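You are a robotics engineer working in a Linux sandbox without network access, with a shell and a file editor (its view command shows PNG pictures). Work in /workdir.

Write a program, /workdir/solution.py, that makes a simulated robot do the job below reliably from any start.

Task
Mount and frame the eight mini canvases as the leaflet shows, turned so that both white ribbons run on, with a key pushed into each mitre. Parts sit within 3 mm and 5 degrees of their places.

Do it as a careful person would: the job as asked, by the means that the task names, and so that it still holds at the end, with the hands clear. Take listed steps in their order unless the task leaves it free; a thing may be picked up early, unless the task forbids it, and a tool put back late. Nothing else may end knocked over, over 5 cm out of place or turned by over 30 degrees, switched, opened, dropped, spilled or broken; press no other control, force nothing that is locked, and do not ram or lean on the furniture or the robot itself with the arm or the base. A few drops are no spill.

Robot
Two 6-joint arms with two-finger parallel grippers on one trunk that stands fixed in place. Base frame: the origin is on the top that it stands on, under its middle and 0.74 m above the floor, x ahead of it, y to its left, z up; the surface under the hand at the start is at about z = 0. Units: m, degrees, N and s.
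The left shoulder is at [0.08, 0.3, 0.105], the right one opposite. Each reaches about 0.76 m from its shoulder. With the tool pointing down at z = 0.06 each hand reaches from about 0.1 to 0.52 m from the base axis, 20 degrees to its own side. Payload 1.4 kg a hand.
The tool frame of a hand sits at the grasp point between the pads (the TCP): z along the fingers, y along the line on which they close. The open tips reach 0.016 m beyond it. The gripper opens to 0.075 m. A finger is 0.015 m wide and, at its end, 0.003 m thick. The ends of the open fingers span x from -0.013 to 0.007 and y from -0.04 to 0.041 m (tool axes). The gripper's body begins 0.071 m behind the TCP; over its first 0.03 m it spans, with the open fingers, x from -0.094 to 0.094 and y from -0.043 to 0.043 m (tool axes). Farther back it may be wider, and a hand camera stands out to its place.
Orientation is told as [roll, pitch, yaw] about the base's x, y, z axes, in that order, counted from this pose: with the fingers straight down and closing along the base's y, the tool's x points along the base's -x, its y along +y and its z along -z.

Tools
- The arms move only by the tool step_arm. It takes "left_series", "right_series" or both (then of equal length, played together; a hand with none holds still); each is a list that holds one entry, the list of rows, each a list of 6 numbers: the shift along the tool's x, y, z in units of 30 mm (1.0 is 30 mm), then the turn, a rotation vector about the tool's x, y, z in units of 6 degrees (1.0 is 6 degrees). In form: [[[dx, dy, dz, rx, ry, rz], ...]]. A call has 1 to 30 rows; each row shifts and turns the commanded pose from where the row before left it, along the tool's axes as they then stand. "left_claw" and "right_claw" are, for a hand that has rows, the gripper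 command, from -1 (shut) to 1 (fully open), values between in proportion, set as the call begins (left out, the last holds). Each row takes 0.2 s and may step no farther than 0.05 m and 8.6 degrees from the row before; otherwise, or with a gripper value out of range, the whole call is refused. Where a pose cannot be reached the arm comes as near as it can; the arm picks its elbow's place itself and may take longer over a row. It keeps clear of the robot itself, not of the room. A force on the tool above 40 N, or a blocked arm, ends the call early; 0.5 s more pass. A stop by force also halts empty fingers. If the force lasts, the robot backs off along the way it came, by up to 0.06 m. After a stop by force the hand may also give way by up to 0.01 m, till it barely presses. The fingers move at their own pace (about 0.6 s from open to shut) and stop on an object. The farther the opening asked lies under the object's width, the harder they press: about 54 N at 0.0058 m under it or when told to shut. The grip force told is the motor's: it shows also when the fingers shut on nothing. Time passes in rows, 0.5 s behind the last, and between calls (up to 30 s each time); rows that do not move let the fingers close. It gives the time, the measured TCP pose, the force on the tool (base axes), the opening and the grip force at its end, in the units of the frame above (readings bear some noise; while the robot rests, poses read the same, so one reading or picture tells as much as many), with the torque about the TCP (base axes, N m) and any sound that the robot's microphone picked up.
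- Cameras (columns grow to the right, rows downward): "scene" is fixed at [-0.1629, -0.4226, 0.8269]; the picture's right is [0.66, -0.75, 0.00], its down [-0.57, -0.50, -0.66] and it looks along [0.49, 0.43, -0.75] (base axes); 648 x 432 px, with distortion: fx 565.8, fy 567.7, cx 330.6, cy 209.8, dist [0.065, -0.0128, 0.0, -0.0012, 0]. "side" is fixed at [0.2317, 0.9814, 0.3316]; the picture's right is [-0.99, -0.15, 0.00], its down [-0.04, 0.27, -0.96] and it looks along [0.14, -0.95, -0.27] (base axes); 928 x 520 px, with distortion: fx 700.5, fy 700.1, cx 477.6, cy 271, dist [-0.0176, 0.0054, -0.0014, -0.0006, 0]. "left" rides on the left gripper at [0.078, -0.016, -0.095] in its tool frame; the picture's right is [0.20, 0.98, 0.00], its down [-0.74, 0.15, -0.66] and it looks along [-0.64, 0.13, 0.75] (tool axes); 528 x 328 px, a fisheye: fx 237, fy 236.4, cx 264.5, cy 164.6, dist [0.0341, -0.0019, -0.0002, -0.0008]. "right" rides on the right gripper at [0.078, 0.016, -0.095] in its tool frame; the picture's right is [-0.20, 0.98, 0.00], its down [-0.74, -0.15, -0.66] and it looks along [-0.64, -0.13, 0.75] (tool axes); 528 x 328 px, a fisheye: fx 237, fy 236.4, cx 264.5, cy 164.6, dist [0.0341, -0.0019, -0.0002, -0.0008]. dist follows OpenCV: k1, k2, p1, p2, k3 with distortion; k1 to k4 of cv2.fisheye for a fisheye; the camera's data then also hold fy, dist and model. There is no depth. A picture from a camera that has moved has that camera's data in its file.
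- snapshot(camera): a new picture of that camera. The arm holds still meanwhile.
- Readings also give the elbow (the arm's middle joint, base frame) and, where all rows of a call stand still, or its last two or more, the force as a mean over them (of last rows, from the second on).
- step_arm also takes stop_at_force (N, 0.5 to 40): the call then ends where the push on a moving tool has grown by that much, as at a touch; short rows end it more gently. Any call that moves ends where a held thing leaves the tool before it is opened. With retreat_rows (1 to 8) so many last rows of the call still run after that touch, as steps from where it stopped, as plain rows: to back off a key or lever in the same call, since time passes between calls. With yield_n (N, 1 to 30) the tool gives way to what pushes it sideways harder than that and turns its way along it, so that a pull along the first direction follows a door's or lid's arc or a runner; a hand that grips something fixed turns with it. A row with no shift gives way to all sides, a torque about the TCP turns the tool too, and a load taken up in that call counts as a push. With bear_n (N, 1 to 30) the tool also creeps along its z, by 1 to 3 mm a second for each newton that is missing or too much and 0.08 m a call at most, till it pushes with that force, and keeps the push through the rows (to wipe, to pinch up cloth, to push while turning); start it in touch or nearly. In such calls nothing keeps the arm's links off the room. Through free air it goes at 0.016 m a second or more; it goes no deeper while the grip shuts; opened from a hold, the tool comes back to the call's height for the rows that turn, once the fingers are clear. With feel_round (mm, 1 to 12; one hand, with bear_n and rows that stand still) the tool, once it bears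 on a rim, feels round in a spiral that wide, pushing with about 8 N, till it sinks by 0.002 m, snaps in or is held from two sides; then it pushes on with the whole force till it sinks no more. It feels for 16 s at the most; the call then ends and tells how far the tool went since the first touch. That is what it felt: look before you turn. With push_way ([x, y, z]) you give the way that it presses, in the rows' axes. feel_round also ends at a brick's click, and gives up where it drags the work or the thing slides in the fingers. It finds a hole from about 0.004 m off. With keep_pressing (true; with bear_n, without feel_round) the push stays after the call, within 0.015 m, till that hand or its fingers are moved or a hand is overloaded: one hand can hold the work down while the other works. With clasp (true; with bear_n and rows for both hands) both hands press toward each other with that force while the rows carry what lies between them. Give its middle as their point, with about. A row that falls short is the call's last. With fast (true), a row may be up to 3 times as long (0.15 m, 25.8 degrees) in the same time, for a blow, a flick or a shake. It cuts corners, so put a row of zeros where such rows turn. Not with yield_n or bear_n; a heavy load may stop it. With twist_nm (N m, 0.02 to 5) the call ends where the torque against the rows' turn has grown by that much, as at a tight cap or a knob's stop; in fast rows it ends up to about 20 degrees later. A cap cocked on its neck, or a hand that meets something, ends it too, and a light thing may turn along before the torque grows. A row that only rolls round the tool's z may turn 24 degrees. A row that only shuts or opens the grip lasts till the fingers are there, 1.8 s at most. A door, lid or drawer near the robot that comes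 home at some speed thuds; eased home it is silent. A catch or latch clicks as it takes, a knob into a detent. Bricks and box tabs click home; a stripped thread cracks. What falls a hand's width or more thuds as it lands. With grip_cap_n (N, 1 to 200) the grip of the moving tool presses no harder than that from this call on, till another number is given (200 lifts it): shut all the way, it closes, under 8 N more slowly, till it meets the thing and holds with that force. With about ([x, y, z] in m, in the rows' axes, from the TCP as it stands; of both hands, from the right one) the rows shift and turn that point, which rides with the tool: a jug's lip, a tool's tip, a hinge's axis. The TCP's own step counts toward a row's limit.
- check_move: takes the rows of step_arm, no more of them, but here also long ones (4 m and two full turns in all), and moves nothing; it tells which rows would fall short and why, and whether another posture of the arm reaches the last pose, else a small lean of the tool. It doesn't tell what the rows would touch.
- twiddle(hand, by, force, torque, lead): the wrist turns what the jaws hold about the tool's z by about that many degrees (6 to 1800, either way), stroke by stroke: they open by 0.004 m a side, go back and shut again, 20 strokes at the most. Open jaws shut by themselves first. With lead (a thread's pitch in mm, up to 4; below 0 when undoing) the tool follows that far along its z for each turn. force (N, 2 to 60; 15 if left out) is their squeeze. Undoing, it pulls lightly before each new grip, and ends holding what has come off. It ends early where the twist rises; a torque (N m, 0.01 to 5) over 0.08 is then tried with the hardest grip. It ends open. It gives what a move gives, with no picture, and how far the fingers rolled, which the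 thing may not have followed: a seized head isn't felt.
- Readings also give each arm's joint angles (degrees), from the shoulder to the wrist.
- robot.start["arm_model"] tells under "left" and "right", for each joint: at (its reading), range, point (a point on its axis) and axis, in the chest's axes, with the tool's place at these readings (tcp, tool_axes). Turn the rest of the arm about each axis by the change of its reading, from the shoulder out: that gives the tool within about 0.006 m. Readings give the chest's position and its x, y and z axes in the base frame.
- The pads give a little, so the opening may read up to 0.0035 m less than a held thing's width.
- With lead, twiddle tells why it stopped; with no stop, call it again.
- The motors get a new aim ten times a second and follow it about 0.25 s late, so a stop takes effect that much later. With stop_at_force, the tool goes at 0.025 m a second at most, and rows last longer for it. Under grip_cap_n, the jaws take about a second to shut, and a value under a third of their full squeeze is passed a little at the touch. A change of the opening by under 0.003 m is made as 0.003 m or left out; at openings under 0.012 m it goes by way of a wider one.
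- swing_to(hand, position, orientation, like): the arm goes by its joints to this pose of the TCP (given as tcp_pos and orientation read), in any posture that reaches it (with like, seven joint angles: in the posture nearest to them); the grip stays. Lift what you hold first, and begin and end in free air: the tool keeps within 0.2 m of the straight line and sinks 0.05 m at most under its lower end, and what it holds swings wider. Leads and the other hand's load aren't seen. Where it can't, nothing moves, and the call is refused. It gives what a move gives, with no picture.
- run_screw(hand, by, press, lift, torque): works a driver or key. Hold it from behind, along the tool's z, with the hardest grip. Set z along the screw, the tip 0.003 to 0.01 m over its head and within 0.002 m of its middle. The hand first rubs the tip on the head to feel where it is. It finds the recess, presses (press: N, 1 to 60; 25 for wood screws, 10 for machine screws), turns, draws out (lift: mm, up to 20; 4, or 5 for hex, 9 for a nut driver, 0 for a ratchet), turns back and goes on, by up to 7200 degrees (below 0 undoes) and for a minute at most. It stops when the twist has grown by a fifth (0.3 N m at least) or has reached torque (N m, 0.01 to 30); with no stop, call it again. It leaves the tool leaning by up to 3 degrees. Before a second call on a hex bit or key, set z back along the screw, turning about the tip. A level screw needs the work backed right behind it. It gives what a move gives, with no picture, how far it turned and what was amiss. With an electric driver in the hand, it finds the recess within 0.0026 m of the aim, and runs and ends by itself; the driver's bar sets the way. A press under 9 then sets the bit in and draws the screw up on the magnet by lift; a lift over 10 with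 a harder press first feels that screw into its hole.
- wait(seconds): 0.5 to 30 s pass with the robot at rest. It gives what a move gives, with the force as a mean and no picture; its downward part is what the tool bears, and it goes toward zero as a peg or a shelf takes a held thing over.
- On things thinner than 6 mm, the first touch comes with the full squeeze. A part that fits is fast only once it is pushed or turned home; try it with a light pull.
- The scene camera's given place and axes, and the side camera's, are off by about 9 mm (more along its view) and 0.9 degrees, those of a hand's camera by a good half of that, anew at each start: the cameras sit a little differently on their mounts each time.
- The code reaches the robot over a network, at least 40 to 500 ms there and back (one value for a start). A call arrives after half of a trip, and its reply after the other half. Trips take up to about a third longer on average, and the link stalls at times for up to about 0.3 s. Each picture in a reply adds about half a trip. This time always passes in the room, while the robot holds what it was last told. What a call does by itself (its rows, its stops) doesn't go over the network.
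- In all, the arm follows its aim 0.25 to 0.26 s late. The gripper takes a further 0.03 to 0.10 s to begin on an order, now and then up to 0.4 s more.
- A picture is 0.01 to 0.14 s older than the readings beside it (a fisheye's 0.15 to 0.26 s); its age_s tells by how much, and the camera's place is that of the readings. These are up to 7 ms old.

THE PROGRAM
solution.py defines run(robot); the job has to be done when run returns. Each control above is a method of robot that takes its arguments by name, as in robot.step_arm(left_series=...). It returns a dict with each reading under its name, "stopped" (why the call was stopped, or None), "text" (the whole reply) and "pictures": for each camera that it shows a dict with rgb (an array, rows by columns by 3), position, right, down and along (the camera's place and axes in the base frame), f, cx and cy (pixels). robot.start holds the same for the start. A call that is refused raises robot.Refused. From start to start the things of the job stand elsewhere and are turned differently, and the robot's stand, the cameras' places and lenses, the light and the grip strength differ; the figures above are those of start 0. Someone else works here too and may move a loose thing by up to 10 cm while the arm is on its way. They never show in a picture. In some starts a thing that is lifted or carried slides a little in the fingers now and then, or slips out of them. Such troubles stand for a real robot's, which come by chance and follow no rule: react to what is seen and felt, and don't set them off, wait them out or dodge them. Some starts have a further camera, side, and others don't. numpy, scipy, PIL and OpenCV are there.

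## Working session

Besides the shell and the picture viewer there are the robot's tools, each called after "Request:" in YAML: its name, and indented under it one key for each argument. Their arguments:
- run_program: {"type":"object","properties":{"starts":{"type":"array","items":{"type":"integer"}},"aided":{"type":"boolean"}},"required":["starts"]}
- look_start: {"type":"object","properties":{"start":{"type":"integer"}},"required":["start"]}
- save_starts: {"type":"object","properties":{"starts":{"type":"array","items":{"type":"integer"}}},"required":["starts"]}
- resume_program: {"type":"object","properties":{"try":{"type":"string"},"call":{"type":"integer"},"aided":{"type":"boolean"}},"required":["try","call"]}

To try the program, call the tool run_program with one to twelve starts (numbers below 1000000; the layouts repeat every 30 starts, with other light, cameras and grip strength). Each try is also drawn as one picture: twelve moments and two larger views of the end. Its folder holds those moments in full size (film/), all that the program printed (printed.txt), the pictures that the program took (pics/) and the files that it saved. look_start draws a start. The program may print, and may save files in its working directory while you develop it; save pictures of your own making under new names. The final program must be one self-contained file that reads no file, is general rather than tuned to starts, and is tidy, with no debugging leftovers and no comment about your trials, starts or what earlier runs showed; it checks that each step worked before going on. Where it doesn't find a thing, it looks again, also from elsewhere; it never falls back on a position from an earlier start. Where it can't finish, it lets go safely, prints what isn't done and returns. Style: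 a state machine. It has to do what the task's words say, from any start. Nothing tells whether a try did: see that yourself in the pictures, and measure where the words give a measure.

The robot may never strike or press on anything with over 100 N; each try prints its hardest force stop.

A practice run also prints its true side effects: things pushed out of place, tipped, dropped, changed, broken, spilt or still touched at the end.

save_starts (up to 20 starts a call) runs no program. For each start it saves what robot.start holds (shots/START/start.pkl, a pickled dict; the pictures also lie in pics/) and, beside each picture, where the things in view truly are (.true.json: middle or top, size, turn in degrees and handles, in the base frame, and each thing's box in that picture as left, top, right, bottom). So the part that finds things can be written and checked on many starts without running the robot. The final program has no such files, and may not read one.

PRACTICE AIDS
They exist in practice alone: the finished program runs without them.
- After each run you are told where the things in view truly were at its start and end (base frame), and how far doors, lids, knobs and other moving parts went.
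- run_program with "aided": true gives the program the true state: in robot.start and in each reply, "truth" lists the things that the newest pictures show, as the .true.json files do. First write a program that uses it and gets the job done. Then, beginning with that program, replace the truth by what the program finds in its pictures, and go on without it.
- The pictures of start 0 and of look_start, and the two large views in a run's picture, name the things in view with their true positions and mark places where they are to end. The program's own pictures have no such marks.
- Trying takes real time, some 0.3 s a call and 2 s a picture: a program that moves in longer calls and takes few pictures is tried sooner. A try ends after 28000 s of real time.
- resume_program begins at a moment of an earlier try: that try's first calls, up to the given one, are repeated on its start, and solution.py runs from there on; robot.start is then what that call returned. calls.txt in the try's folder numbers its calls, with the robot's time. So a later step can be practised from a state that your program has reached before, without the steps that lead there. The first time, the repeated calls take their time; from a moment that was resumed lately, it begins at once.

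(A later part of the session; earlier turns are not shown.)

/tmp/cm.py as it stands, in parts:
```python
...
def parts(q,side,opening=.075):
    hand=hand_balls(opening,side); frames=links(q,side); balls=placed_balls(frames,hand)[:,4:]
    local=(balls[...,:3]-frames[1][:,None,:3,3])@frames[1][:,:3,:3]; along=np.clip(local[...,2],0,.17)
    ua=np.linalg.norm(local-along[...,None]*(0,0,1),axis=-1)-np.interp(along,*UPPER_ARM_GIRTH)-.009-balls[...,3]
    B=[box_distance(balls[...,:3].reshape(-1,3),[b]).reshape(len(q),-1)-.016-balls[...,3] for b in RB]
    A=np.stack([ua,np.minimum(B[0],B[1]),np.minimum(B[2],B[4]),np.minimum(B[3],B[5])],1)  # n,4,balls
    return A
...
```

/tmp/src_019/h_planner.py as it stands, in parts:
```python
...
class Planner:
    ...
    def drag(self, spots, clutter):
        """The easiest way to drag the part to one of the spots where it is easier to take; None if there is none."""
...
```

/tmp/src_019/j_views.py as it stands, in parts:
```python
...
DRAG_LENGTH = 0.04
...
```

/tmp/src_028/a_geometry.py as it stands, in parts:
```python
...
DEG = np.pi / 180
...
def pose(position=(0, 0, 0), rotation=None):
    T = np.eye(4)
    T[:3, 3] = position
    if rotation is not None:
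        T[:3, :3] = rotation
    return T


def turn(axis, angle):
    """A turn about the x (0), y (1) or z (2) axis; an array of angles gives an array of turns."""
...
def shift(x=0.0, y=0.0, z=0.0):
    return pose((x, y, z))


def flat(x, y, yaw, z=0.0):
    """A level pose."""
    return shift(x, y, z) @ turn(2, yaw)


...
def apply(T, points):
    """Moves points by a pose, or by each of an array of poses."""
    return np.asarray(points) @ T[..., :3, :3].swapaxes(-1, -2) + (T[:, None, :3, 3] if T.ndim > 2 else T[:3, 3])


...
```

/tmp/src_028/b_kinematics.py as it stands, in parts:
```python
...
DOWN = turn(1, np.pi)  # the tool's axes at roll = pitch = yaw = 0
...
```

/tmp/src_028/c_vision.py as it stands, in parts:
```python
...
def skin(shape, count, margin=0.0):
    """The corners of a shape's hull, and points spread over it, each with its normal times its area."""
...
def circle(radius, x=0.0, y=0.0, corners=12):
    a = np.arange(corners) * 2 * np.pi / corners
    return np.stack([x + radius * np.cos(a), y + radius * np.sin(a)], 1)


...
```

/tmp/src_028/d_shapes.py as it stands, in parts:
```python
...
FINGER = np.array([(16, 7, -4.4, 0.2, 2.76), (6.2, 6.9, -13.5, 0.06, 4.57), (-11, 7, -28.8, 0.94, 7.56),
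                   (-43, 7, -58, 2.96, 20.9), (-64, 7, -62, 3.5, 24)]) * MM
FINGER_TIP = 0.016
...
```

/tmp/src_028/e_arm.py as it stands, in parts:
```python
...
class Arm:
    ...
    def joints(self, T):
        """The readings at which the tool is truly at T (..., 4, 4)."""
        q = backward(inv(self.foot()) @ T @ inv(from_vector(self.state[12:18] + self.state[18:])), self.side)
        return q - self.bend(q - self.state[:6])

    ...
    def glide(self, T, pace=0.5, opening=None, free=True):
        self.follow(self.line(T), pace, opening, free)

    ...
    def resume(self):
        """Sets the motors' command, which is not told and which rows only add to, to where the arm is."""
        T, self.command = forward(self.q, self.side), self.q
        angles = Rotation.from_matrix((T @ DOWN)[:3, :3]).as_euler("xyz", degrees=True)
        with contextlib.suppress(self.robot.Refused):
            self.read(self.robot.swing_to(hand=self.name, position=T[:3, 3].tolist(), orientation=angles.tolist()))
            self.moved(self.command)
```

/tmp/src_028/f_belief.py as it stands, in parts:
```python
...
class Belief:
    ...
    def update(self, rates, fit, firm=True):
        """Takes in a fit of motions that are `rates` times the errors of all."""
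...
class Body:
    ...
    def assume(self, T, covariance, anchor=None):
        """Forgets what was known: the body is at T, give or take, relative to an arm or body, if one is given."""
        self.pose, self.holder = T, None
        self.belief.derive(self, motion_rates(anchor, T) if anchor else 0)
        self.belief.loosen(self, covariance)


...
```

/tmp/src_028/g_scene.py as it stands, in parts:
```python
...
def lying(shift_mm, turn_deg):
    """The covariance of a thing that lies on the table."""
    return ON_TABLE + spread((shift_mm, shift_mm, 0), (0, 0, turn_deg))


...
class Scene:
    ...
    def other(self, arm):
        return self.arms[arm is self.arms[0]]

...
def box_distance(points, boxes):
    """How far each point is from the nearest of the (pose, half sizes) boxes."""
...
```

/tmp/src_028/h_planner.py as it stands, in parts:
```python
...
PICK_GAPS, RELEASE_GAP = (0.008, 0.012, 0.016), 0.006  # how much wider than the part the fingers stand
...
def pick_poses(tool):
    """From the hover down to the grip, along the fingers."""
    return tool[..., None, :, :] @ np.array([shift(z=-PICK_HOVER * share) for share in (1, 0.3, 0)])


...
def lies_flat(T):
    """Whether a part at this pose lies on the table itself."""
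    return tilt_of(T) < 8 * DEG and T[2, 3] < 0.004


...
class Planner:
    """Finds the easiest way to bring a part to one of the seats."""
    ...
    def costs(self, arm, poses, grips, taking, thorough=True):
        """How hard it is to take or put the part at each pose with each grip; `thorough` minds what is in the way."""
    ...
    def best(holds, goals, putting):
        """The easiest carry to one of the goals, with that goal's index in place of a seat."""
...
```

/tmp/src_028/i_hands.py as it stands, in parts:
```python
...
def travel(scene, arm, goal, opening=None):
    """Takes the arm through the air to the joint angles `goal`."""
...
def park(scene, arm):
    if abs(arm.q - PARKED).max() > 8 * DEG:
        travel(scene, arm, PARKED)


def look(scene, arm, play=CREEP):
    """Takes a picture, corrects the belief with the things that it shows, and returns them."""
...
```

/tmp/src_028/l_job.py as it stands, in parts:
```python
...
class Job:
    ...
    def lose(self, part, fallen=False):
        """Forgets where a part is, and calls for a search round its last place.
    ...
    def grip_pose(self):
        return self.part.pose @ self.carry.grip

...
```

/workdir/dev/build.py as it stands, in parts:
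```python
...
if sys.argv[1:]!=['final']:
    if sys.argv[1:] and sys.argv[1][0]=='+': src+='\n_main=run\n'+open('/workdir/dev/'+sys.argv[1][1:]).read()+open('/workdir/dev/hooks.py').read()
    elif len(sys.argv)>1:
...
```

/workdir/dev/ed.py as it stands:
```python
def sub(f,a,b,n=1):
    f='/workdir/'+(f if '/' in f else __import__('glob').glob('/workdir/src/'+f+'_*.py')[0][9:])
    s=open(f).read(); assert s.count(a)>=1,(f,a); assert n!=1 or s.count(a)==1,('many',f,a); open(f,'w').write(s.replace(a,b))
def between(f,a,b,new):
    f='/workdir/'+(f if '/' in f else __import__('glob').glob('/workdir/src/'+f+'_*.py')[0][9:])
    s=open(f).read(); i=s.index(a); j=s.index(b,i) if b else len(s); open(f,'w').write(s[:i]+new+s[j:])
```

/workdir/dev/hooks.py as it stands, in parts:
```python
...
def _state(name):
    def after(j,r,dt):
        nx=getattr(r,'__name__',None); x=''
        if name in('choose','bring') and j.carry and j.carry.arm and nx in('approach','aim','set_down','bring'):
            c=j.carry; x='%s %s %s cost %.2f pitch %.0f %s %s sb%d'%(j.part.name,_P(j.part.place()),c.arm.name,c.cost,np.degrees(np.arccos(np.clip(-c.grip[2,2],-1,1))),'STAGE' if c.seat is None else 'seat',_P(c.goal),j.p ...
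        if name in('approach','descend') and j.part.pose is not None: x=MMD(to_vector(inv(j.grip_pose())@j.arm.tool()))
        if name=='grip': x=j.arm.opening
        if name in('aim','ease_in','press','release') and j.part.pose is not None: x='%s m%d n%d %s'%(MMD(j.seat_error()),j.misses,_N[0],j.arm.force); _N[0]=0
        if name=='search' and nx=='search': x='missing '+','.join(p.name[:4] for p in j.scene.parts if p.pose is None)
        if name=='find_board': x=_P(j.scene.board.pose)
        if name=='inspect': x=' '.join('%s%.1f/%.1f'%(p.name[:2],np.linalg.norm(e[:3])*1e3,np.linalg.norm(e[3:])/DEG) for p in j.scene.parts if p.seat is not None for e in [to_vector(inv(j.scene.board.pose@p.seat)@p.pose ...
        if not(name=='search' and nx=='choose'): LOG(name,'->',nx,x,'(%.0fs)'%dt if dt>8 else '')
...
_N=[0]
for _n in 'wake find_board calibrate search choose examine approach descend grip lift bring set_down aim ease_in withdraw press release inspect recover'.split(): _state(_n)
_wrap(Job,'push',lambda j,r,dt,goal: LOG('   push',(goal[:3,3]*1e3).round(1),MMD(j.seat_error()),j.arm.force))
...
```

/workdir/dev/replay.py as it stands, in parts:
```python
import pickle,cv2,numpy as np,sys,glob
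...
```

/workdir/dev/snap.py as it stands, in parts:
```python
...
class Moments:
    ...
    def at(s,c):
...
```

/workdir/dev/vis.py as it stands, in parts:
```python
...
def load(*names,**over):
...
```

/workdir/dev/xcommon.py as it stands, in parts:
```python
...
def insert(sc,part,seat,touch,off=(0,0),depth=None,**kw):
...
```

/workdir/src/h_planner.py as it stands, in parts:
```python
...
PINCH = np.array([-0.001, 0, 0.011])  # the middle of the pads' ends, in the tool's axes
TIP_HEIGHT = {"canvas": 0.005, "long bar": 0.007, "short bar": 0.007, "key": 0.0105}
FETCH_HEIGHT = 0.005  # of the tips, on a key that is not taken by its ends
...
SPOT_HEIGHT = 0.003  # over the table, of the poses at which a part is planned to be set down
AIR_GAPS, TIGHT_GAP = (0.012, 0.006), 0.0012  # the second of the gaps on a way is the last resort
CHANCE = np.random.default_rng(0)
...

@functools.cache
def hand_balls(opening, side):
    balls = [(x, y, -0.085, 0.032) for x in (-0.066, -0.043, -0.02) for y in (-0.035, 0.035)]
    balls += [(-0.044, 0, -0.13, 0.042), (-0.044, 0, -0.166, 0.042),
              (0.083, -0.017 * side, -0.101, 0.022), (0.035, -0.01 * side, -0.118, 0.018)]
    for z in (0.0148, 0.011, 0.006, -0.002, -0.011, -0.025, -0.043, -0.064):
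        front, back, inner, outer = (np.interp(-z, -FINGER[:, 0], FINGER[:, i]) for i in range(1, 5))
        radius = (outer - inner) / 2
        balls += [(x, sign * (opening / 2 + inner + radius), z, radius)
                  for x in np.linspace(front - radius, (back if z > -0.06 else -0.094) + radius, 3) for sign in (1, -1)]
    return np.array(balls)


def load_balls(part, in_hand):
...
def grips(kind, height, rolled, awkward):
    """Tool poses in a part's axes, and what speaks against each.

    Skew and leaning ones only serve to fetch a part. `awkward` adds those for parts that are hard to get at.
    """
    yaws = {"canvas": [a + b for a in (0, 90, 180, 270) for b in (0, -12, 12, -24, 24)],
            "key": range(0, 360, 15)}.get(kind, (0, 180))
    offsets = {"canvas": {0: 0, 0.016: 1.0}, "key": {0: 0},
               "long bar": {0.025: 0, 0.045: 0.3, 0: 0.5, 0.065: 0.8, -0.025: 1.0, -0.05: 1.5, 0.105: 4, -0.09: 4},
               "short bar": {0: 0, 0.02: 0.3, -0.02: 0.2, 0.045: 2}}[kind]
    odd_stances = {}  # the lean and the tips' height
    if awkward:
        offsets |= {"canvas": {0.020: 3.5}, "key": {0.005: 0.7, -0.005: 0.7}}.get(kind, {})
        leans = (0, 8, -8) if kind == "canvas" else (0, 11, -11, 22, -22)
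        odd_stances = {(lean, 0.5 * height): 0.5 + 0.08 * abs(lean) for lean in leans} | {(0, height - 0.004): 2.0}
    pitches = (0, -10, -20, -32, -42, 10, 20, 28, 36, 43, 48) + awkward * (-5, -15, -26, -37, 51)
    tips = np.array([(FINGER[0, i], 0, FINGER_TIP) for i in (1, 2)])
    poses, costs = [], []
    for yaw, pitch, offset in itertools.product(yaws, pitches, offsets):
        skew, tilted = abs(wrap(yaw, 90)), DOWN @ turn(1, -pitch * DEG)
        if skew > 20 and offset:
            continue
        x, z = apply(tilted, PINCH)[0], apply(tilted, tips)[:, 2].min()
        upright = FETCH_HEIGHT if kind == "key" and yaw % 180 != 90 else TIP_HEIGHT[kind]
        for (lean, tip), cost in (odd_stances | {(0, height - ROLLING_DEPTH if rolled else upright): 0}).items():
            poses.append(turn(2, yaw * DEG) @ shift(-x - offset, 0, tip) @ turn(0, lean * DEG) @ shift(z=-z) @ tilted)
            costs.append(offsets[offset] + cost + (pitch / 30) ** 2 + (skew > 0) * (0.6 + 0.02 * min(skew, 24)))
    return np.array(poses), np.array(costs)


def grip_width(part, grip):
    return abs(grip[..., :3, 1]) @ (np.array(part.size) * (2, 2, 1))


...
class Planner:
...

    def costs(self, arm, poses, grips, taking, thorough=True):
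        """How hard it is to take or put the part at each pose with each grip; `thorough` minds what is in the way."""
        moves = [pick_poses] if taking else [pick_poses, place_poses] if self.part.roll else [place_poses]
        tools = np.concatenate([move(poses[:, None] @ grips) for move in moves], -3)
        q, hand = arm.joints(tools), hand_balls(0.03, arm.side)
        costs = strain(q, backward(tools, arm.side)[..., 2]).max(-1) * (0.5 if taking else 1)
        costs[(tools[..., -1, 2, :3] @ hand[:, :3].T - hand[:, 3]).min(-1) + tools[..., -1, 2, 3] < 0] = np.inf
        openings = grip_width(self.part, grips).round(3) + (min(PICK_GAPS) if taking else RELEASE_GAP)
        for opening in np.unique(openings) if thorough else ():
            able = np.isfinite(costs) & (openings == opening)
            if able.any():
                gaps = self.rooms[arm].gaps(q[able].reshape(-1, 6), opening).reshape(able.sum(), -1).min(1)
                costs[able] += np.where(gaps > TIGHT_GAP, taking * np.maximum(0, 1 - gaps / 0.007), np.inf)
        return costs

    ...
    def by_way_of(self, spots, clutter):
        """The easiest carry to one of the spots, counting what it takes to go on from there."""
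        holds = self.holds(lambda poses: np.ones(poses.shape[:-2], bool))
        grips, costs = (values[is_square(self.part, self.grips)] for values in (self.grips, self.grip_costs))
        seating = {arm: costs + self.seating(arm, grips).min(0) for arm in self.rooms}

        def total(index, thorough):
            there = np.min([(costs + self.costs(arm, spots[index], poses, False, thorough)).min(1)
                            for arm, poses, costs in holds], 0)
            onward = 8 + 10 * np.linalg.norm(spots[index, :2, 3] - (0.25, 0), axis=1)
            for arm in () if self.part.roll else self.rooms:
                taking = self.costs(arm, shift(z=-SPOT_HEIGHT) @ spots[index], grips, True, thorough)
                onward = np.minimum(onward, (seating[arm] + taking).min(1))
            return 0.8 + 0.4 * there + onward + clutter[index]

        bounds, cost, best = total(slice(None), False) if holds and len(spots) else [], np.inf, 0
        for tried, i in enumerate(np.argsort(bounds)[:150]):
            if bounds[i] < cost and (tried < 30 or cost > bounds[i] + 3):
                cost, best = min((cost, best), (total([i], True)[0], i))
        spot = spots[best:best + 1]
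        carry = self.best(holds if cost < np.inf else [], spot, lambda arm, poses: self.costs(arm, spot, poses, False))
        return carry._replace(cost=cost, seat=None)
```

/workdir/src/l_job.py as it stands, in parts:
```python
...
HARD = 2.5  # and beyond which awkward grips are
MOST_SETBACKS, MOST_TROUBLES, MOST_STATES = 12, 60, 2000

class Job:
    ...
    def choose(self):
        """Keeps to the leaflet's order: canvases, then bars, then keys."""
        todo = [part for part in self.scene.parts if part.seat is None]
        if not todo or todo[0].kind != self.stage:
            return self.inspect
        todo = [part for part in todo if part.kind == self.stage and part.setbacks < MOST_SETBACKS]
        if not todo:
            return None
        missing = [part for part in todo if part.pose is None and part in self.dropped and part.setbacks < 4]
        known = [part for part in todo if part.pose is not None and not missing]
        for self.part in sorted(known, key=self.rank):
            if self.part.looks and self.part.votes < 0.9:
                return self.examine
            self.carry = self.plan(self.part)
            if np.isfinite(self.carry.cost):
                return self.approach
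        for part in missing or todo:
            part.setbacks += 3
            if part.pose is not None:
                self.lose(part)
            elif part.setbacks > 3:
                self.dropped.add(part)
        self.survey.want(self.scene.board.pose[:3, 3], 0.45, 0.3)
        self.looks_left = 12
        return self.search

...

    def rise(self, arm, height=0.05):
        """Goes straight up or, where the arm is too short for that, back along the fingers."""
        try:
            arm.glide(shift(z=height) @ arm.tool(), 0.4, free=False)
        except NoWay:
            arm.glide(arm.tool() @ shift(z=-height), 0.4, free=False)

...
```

```bash
cd /workdir/dev && python - <<'E'
from ed import *
sub('h','''def grip_width(part, grip):
''','''@functools.cache
def touches(size):
    """Tool poses in a part's axes at which the tips stand on its top, near the rim."""
    poses, spots = [], np.array(list(itertools.product((-1, 0, 1), repeat=2))) * np.subtract(size[:2], 0.007).clip(0)
    for spot, yaw, pitch in itertools.product(np.unique(spots, axis=0), range(0, 360, 30), (0, 15, -15, 30, -30, 45)):
        tilted = DOWN @ turn(1, -pitch * DEG)
        lowest = min(apply(tilted, TIP_CORNERS), key=lambda corner: corner[2])
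        poses.append(flat(*spot, yaw * DEG, size[2]) @ shift(*-lowest) @ tilted)
    return np.array(poses)


def grip_width(part, grip):
''')
sub('h','''    tips = np.array([(FINGER[0, i], 0, FINGER_TIP) for i in (1, 2)])
''','')
sub('h','apply(tilted, tips)[:, 2].min()','apply(tilted, TIP_CORNERS)[:, 2].min()')
sub('h','''TIP_HEIGHT = {''','''TIP_CORNERS = np.array([(x, 0, FINGER_TIP) for x in FINGER[0, 1:3]])
TIP_HEIGHT = {''')
sub('h','''    def costs(self, arm, poses, grips, taking, thorough=True):
''','''    def costs(self, arm, poses, grips, taking, thorough=True, shut=False):
''')
sub('h','''        openings = grip_width(self.part, grips).round(3) + (min(PICK_GAPS) if taking else RELEASE_GAP)
''','''        openings = (grip_width(self.part, grips).round(3) + (min(PICK_GAPS) if taking else RELEASE_GAP)) * (not shut)
''')
sub('h','''        return carry._replace(cost=cost, seat=None)
''','''        return carry._replace(cost=cost, seat=None)

    def dragging(self):
        """The easiest way to draw the part along the table, by its top, to where it can be taken."""
        part, room, tools = self.part, next(iter(self.rooms.values())), touches(self.part.size)
        goals = np.array([shift(*step) @ part.pose for step in circle(DRAG_LENGTH)])
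        rims = apply(goals, skin(part.shape, 150)[1])
        blocked = box_distance(rims.reshape(-1, 3), room.low[2:] + room.tall).reshape(len(goals), -1).min(1) < 0.005
        taking = np.min([(self.grip_costs + self.costs(arm, goals, self.grips, True)).min(1) for arm in self.rooms], 0)
        onward = np.where(blocked, np.inf, taking)[:, None]
        holds = [(arm, tools, self.costs(arm, part.pose[None], tools, True, shut=True)[0]) for arm in self.rooms]
        carry = self.best(holds, goals, lambda arm, poses: onward + self.costs(arm, goals, poses, True, shut=True))
        return carry._replace(seat=None)
''')
sub('h','''AIR_GAPS, TIGHT_GAP =''','''DRAG_LENGTH = 0.045
AIR_GAPS, TIGHT_GAP =''')
sub('l','''        for part in missing or todo:
            part.setbacks += 3
''','''        for self.part in [part for part in known if part.setbacks > 2 and lies_flat(part.pose)]:
            self.carry = Planner(self.scene, self.part, []).dragging()
            if np.isfinite(self.carry.cost):
                return self.drag
        for part in missing or todo:
            part.setbacks += 3
''')
sub('l','''    def rise(self, arm, height=0.05):
''','''    def drag(self):
        """Draws a part that no grip can reach into the open, with the shut fingers bearing on its top."""
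        scene, arm, part, bearing = self.scene, self.arm, self.part, shift(z=-0.004)
        park(scene, scene.other(arm))
        arm.resume()
        travel(scene, arm, arm.joints(pick_poses(self.grip_pose())[0]), 0)
        look(scene, arm)
        arm.glide(pick_poses(self.grip_pose())[1], 0.4)
        if part in look(scene, arm):
            for T in (part.pose, self.carry.goal):
                arm.glide(bearing @ T @ self.carry.grip, 0.25, free=False)
        self.rise(arm)
        part.setbacks += 1
        self.lose(part)
        return self.search

    def rise(self, arm, height=0.05):
''')
sub('l','MOST_STATES = 12, 60, 2000','MOST_STATES = 20, 60, 2000')
sub('dev/hooks.py','choose examine approach','choose examine drag approach')
sub('dev/hooks.py',"nx in('approach','aim'","nx in('approach','drag','aim'")
E
export OMP_NUM_THREADS=1 OPENBLAS_NUM_THREADS=1; python snap.py 028_start185; cat > /tmp/t.py <<'E'
import sys; sys.path.insert(0,'/workdir/dev')
from snap import *
from vis import *
import time
g=load(); globals().update(g)
M=Moments(g,'028_start185'); sc,arm,pic,part,st=M.at(230)
p=sc.parts[7]; p.assume(flat(.064,-.387,143*DEG),lying(1,1)); t=time.time()
for dy in (0,-.004,-.008,-.012):
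    p.assume(flat(.064,-.387+dy,143*DEG),lying(1,1))
    c=Planner(sc,p,[]).dragging(); print(c.cost,c.arm and c.arm.name,c.grip,c.goal,time.time()-t)
E
python /tmp/t.py
```

```text
028_start185 94
inf None None None 5.570719003677368
1.0008294323656157 right [[ 9.65925826e-01 -1.22464680e-16  2.58819045e-01 -1.76910311e-02]
 [-1.18291797e-16 -1.00000000e+00 -3.16961915e-17  1.78000000e-02]
 [ 2.58819045e-01  0.00000000e+00 -9.65925826e-01  3.19936170e-02]
 [ 0.00000000e+00  0.00000000e+00  0.00000000e+00  1.00000000e+00]] [[-0.79863551 -0.60181502  0.          0.0415    ]
 [ 0.60181502 -0.79863551  0.         -0.42997114]
 [ 0.          0.          1.          0.        ]
 [ 0.          0.          0.          1.        ]] 10.855238437652588
0.649661244882245 right [[ 9.65925826e-01 -1.22464680e-16  2.58819045e-01 -1.76910311e-02]
 [-1.18291797e-16 -1.00000000e+00 -3.16961915e-17  1.78000000e-02]
 [ 2.58819045e-01  0.00000000e+00 -9.65925826e-01  3.19936170e-02]
 [ 0.00000000e+00  0.00000000e+00  0.00000000e+00  1.00000000e+00]] [[-0.79863551 -0.60181502  0.          0.0415    ]
 [ 0.60181502 -0.79863551  0.         -0.43397114]
 [ 0.          0.          1.          0.        ]
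 [ 0.          0.          0.          1.        ]] 15.846034049987793
0.43857049142666055 right [[ 9.65925826e-01 -1.22464680e-16  2.58819045e-01 -1.76910311e-02]
 [-1.18291797e-16 -1.00000000e+00 -3.16961915e-17  1.78000000e-02]
 [ 2.58819045e-01  0.00000000e+00 -9.65925826e-01  3.19936170e-02]
 [ 0.00000000e+00  0.00000000e+00  0.00000000e+00  1.00000000e+00]] [[-0.79863551 -0.60181502  0.          0.0415    ]
 [ 0.60181502 -0.79863551  0.         -0.43797114]
 [ 0.          0.          1.          0.        ]
 [ 0.          0.          0.          1.        ]] 21.558619737625122
```

```bash
cd /workdir/dev && python - <<'E'
from ed import *
sub('h','np.subtract(size[:2], 0.007).clip(0)','np.subtract(size[:2], 0.004)')
sub('h','itertools.product(np.unique(spots, axis=0), range','itertools.product(spots, range')
E
export OMP_NUM_THREADS=1 OPENBLAS_NUM_THREADS=1; sed -i 's/for dy in (0,-.004,-.008,-.012)/for dy in (0.001,0,)/' /tmp/t.py; python /tmp/t.py; cat > /tmp/x.py <<'E'
def prepare(j):
    j.scene.parts[7].setbacks=3
    old=j.inspect
    j.inspect=lambda: None
E
python resume.py 028_start185 228 search /tmp/x.py; grep -n "^22[5-9]\|^ *22[5-9] " ../runs/028_start185/calls.txt | cut -c1-120
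```

```text
1.4584123428641211 right [[ 9.65925826e-01 -1.22464680e-16  2.58819045e-01 -2.06910311e-02]
 [-1.18291797e-16 -1.00000000e+00 -3.16961915e-17  2.08000000e-02]
 [ 2.58819045e-01  0.00000000e+00 -9.65925826e-01  3.19936170e-02]
 [ 0.00000000e+00  0.00000000e+00  0.00000000e+00  1.00000000e+00]] [[-0.79863551 -0.60181502  0.          0.0415    ]
 [ 0.60181502 -0.79863551  0.         -0.42497114]
 [ 0.          0.          1.          0.        ]
 [ 0.          0.          0.          1.        ]] 5.4058518409729
1.367705194916289 right [[ 9.65925826e-01 -1.22464680e-16  2.58819045e-01 -2.06910311e-02]
 [-1.18291797e-16 -1.00000000e+00 -3.16961915e-17  2.08000000e-02]
 [ 2.58819045e-01  0.00000000e+00 -9.65925826e-01  3.19936170e-02]
 [ 0.00000000e+00  0.00000000e+00  0.00000000e+00  1.00000000e+00]] [[-0.79863551 -0.60181502  0.          0.0415    ]
 [ 0.60181502 -0.79863551  0.         -0.42597114]
 [ 0.          0.          1.          0.        ]
 [ 0.          0.          0.          1.        ]] 10.318542957305908
/workdir/runs/028_start185 ['take_in', 'search'] 345405
225:225 440.2 s step_arm
226:226 440.6 s snapshot
227:227 446.2 s step_arm
228:228 446.5 s snapshot
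229:229 451.3 s step_arm
```

Request:
resume_program:
  try: "028_start185"
  call: 228

```text
start 185: the program ran to its end; ended at 688 s after 103 calls; force stops 0; side effects: none; picture: runs/029_start185/film.png
truly, at the start (base frame, m): long frame bar middle [0.464, -0.331, 0.01], turned -91.0 degrees; long frame bar middle [0.51, -0.291, 0.01], turned 90.0 degrees; short frame bar middle [0.167, -0.054, 0.01], turned -11.0 degrees; short frame bar middle [0.322, -0.588, 0.01], turned 174.0 degrees; bow-tie key middle [0.125, -0.137, 0.009], turned -71.0 degrees; bow-tie key middle [0.078, -0.54, 0.009], turned -111.0 degrees; bow-tie key middle [0.294, -0.124, 0.009], turned 77.0 degrees; bow-tie key middle [0.125, -0.348, 0.009], turned 119.0 degrees; purple mini canvas middle [0.469, -0.603, 0.008], turned 64.0 degrees; blue mini canvas middle [0.423, -0.019, 0.008], turned -88.0 degrees; teal mini canvas middle [0.407, -0.705, 0.008], turned 176.0 degrees; green mini canvas middle [0.132, -0.203, 0.008], turned 51.0 degrees; pink mini canvas middle [0.395, -0.1, 0.008], turned -99.0 degrees; red mini canvas middle [0.245, -0.689, 0.008], turned -68.0 degrees; orange mini canvas middle [0.5, -0.064, 0.008], turned 48.0 degrees; yellow mini canvas middle [0.038, -0.46, 0.008], turned 145.0 degrees
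truly, at the end (base frame, m): long frame bar middle [0.464, -0.331, 0.01], turned -91.0 degrees; long frame bar middle [0.51, -0.291, 0.01], turned 90.0 degrees; short frame bar middle [0.167, -0.054, 0.01], turned -11.0 degrees; short frame bar middle [0.322, -0.588, 0.01], turned 174.0 degrees; bow-tie key middle [0.125, -0.137, 0.009], turned -71.0 degrees; bow-tie key middle [0.078, -0.54, 0.009], turned -111.0 degrees; bow-tie key middle [0.294, -0.124, 0.009], turned 77.0 degrees; bow-tie key middle [0.125, -0.348, 0.009], turned 119.0 degrees; purple mini canvas middle [0.352, -0.227, 0.03], turned -90.0 degrees; blue mini canvas middle [0.352, -0.292, 0.03], turned -90.0 degrees; teal mini canvas middle [0.353, -0.358, 0.03], turned -90.0 degrees; green mini canvas middle [0.352, -0.422, 0.03], turned -90.0 degrees; pink mini canvas middle [0.287, -0.228, 0.03], turned -90.0 degrees; red mini canvas middle [0.287, -0.293, 0.03], turned -90.0 degrees; orange mini canvas middle [0.287, -0.357, 0.03], turned -90.0 degrees; yellow mini canvas middle [0.287, -0.422, 0.03], turned -90.0 degrees
Not done: long bar, long bar, short bar, short bar, key, key, key, key
```

```bash
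cd /workdir && cut -c1-190 runs/029_start185/out.txt
```

```text
[5 464s] search -> search missing yell 
[7 466s] search -> search missing yell 
[9 469s] search -> search missing yell 
[11 471s] search -> search missing yell 
[13 473s] search -> search missing yell 
[15 476s] search -> search missing yell 
[15 476s] choose -> search  
[17 480s] search -> search missing yell 
[21 496s] search -> search missing yell 
[23 500s] search -> search missing yell 
[25 508s] search -> search missing yell 
[27 512s] search -> search missing yell 
[29 518s]    found yellow canvas (0.065 -0.388 0.000 y144 t1) fallen roll 0
[29 518s] search -> search missing  
[29 518s] choose -> drag yellow canvas (0.065 -0.388 0.000 y144 t1) right cost 1.56 pitch 15 STAGE (0.042 -0.427 0.000 y144 t1) sb6 
[37 545s]    LOST yellow canvas False
[37 545s] drag -> search  
[39 550s]    found yellow canvas (0.058 -0.397 0.002 y143 t2) fallen roll 0
[39 550s] search -> search missing  
[39 550s] choose -> drag yellow canvas (0.058 -0.397 0.002 y143 t2) right cost 0.53 pitch 30 STAGE (0.058 -0.442 0.002 y143 t2) sb7 
[47 575s]    LOST yellow canvas False
[47 575s] drag -> search  
[49 580s]    found yellow canvas (0.056 -0.397 -0.000 y141 t0) fallen roll 0
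[49 580s] search -> search missing  
[49 580s] choose -> drag yellow canvas (0.056 -0.397 -0.000 y141 t0) right cost 0.82 pitch 0 STAGE (0.056 -0.442 -0.000 y141 t0) sb8 
[57 604s]    LOST yellow canvas False
[57 604s] drag -> search  
[59 608s] search -> search missing yell 
[61 612s]    found yellow canvas (0.055 -0.413 -0.000 y141 t0) fallen roll 0
[61 612s] search -> search missing  
[61 612s] choose -> approach yellow canvas (0.055 -0.413 -0.000 y141 t0) right cost 2.28 pitch 21 STAGE (0.120 -0.473 0.003 y165 t0) sb9 
[64 620s] approach -> descend [ -0.01   0.88 -50.78  -0.26   0.00   0.06] 
[68 625s] descend -> grip [-0.38 -0.44  0.14 -0.06  0.30 -0.08] 
[69 628s] grip -> lift 0.0498 
[71 631s]    MOVED yellow canvas held [  -7.81    1.86   26.80 -104.46  110.07  -47.05]
[71 631s] lift -> bring  
[73 635s] bring -> set_down yellow canvas (0.142 -0.543 0.043 y95 t1) right cost 1.01 pitch 41 STAGE (0.141 -0.540 0.003 y95 t0) sb9 
[77 643s] set_down -> choose  
[77 643s] choose -> approach yellow canvas (0.142 -0.538 0.000 y95 t0) right cost 0.27 pitch 10 seat (0.289 -0.421 0.022 y-90 t0) sb9 
[80 647s] approach -> descend [ -0.52  -0.63 -50.81   0.12   0.17   0.03] 
[82 651s] descend -> grip [-0.06 -0.07 -0.18  0.15  0.05  0.03] 
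[83 653s] grip -> lift 0.0492 
[85 655s] lift -> bring  
[88 665s] bring -> aim yellow canvas (0.288 -0.421 0.063 y-90 t0) right cost 0.01 pitch 10 seat (0.289 -0.421 0.022 y-90 t0) sb9 
[97 677s] aim -> ease_in [-0.30 -0.52  5.55 -0.59  0.21 -0.13] m0 n2 [ 0.3 -0.1  2.3] 
[97 677s] ease_in -> press [-0.30 -0.52  5.55 -0.59  0.21 -0.13] m0 n0 [ 0.3 -0.1  2.3] 
[99 679s]    push [ 0.  0. -3.] [-0.25 -0.32 -0.61 -0.14 -0.02 -0.19] [ 3.  -0.2  5.7]
[99 679s] press -> release [-0.25 -0.32 -0.61 -0.14 -0.02 -0.19] m0 n0 [ 3.  -0.2  5.7] 
[102 684s] release -> choose [-0.16 -0.49 -0.34 -0.27 -0.11 -0.13] m0 n0 [ 0.  -1.  -2.6] 
[102 684s] choose -> <lambda>  
```

```bash
cd /workdir; ls; ls src dev | head -80; wc -l src/*.py
```

```text
dev
pics
runs
shots
solution.py
src
start0
truth_tab.py
v
dev:
b1.py
b2.py
b3.py
b4.py
ba.py
base0.py
base1.py
bf.py
boards.pkl
boardtest.py
boardtest2.py
brief.py
build.py
bundle.py
c1.py
cal.pkl
cal.py
calls.py
camlag.py
col.pkl
col.py
col2.py
conf.py
dep.py
dep2.py
desc.py
det.py
drops.py
e1.py
e2.py
e3.py
e4.py
e5.py
e6.py
e7.py
ed.py
f1.py
fa.py
fake.py
far1.py
far2.py
feas.py
ff.py
finger.pkl
fol.py
fp.py
fv.py
gone.py
hard.py
harness.py
held.py
hooks.py
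keyf.py
kin0.py
lag.npy
layouts.py
leaf.py
leaf2.py
leaf3.py
m.py
mit.py
moved.py
near.py
nud.py
ov.py
over.py
p1.py
p2.py
plot.py
poses.pkl
q1.py
q2.py
q3.py
q4.py
replay.py
resume.py
roll.py
rolltest.py
rough.py
   117 src/a_geometry.py
    76 src/b_kinematics.py
   375 src/c_vision.py
   165 src/d_shapes.py
   206 src/e_arm.py
    82 src/f_belief.py
   188 src/g_scene.py
   364 src/h_planner.py
   116 src/i_hands.py
   213 src/j_views.py
   259 src/k_finder.py
   532 src/l_job.py
  2693 total
```

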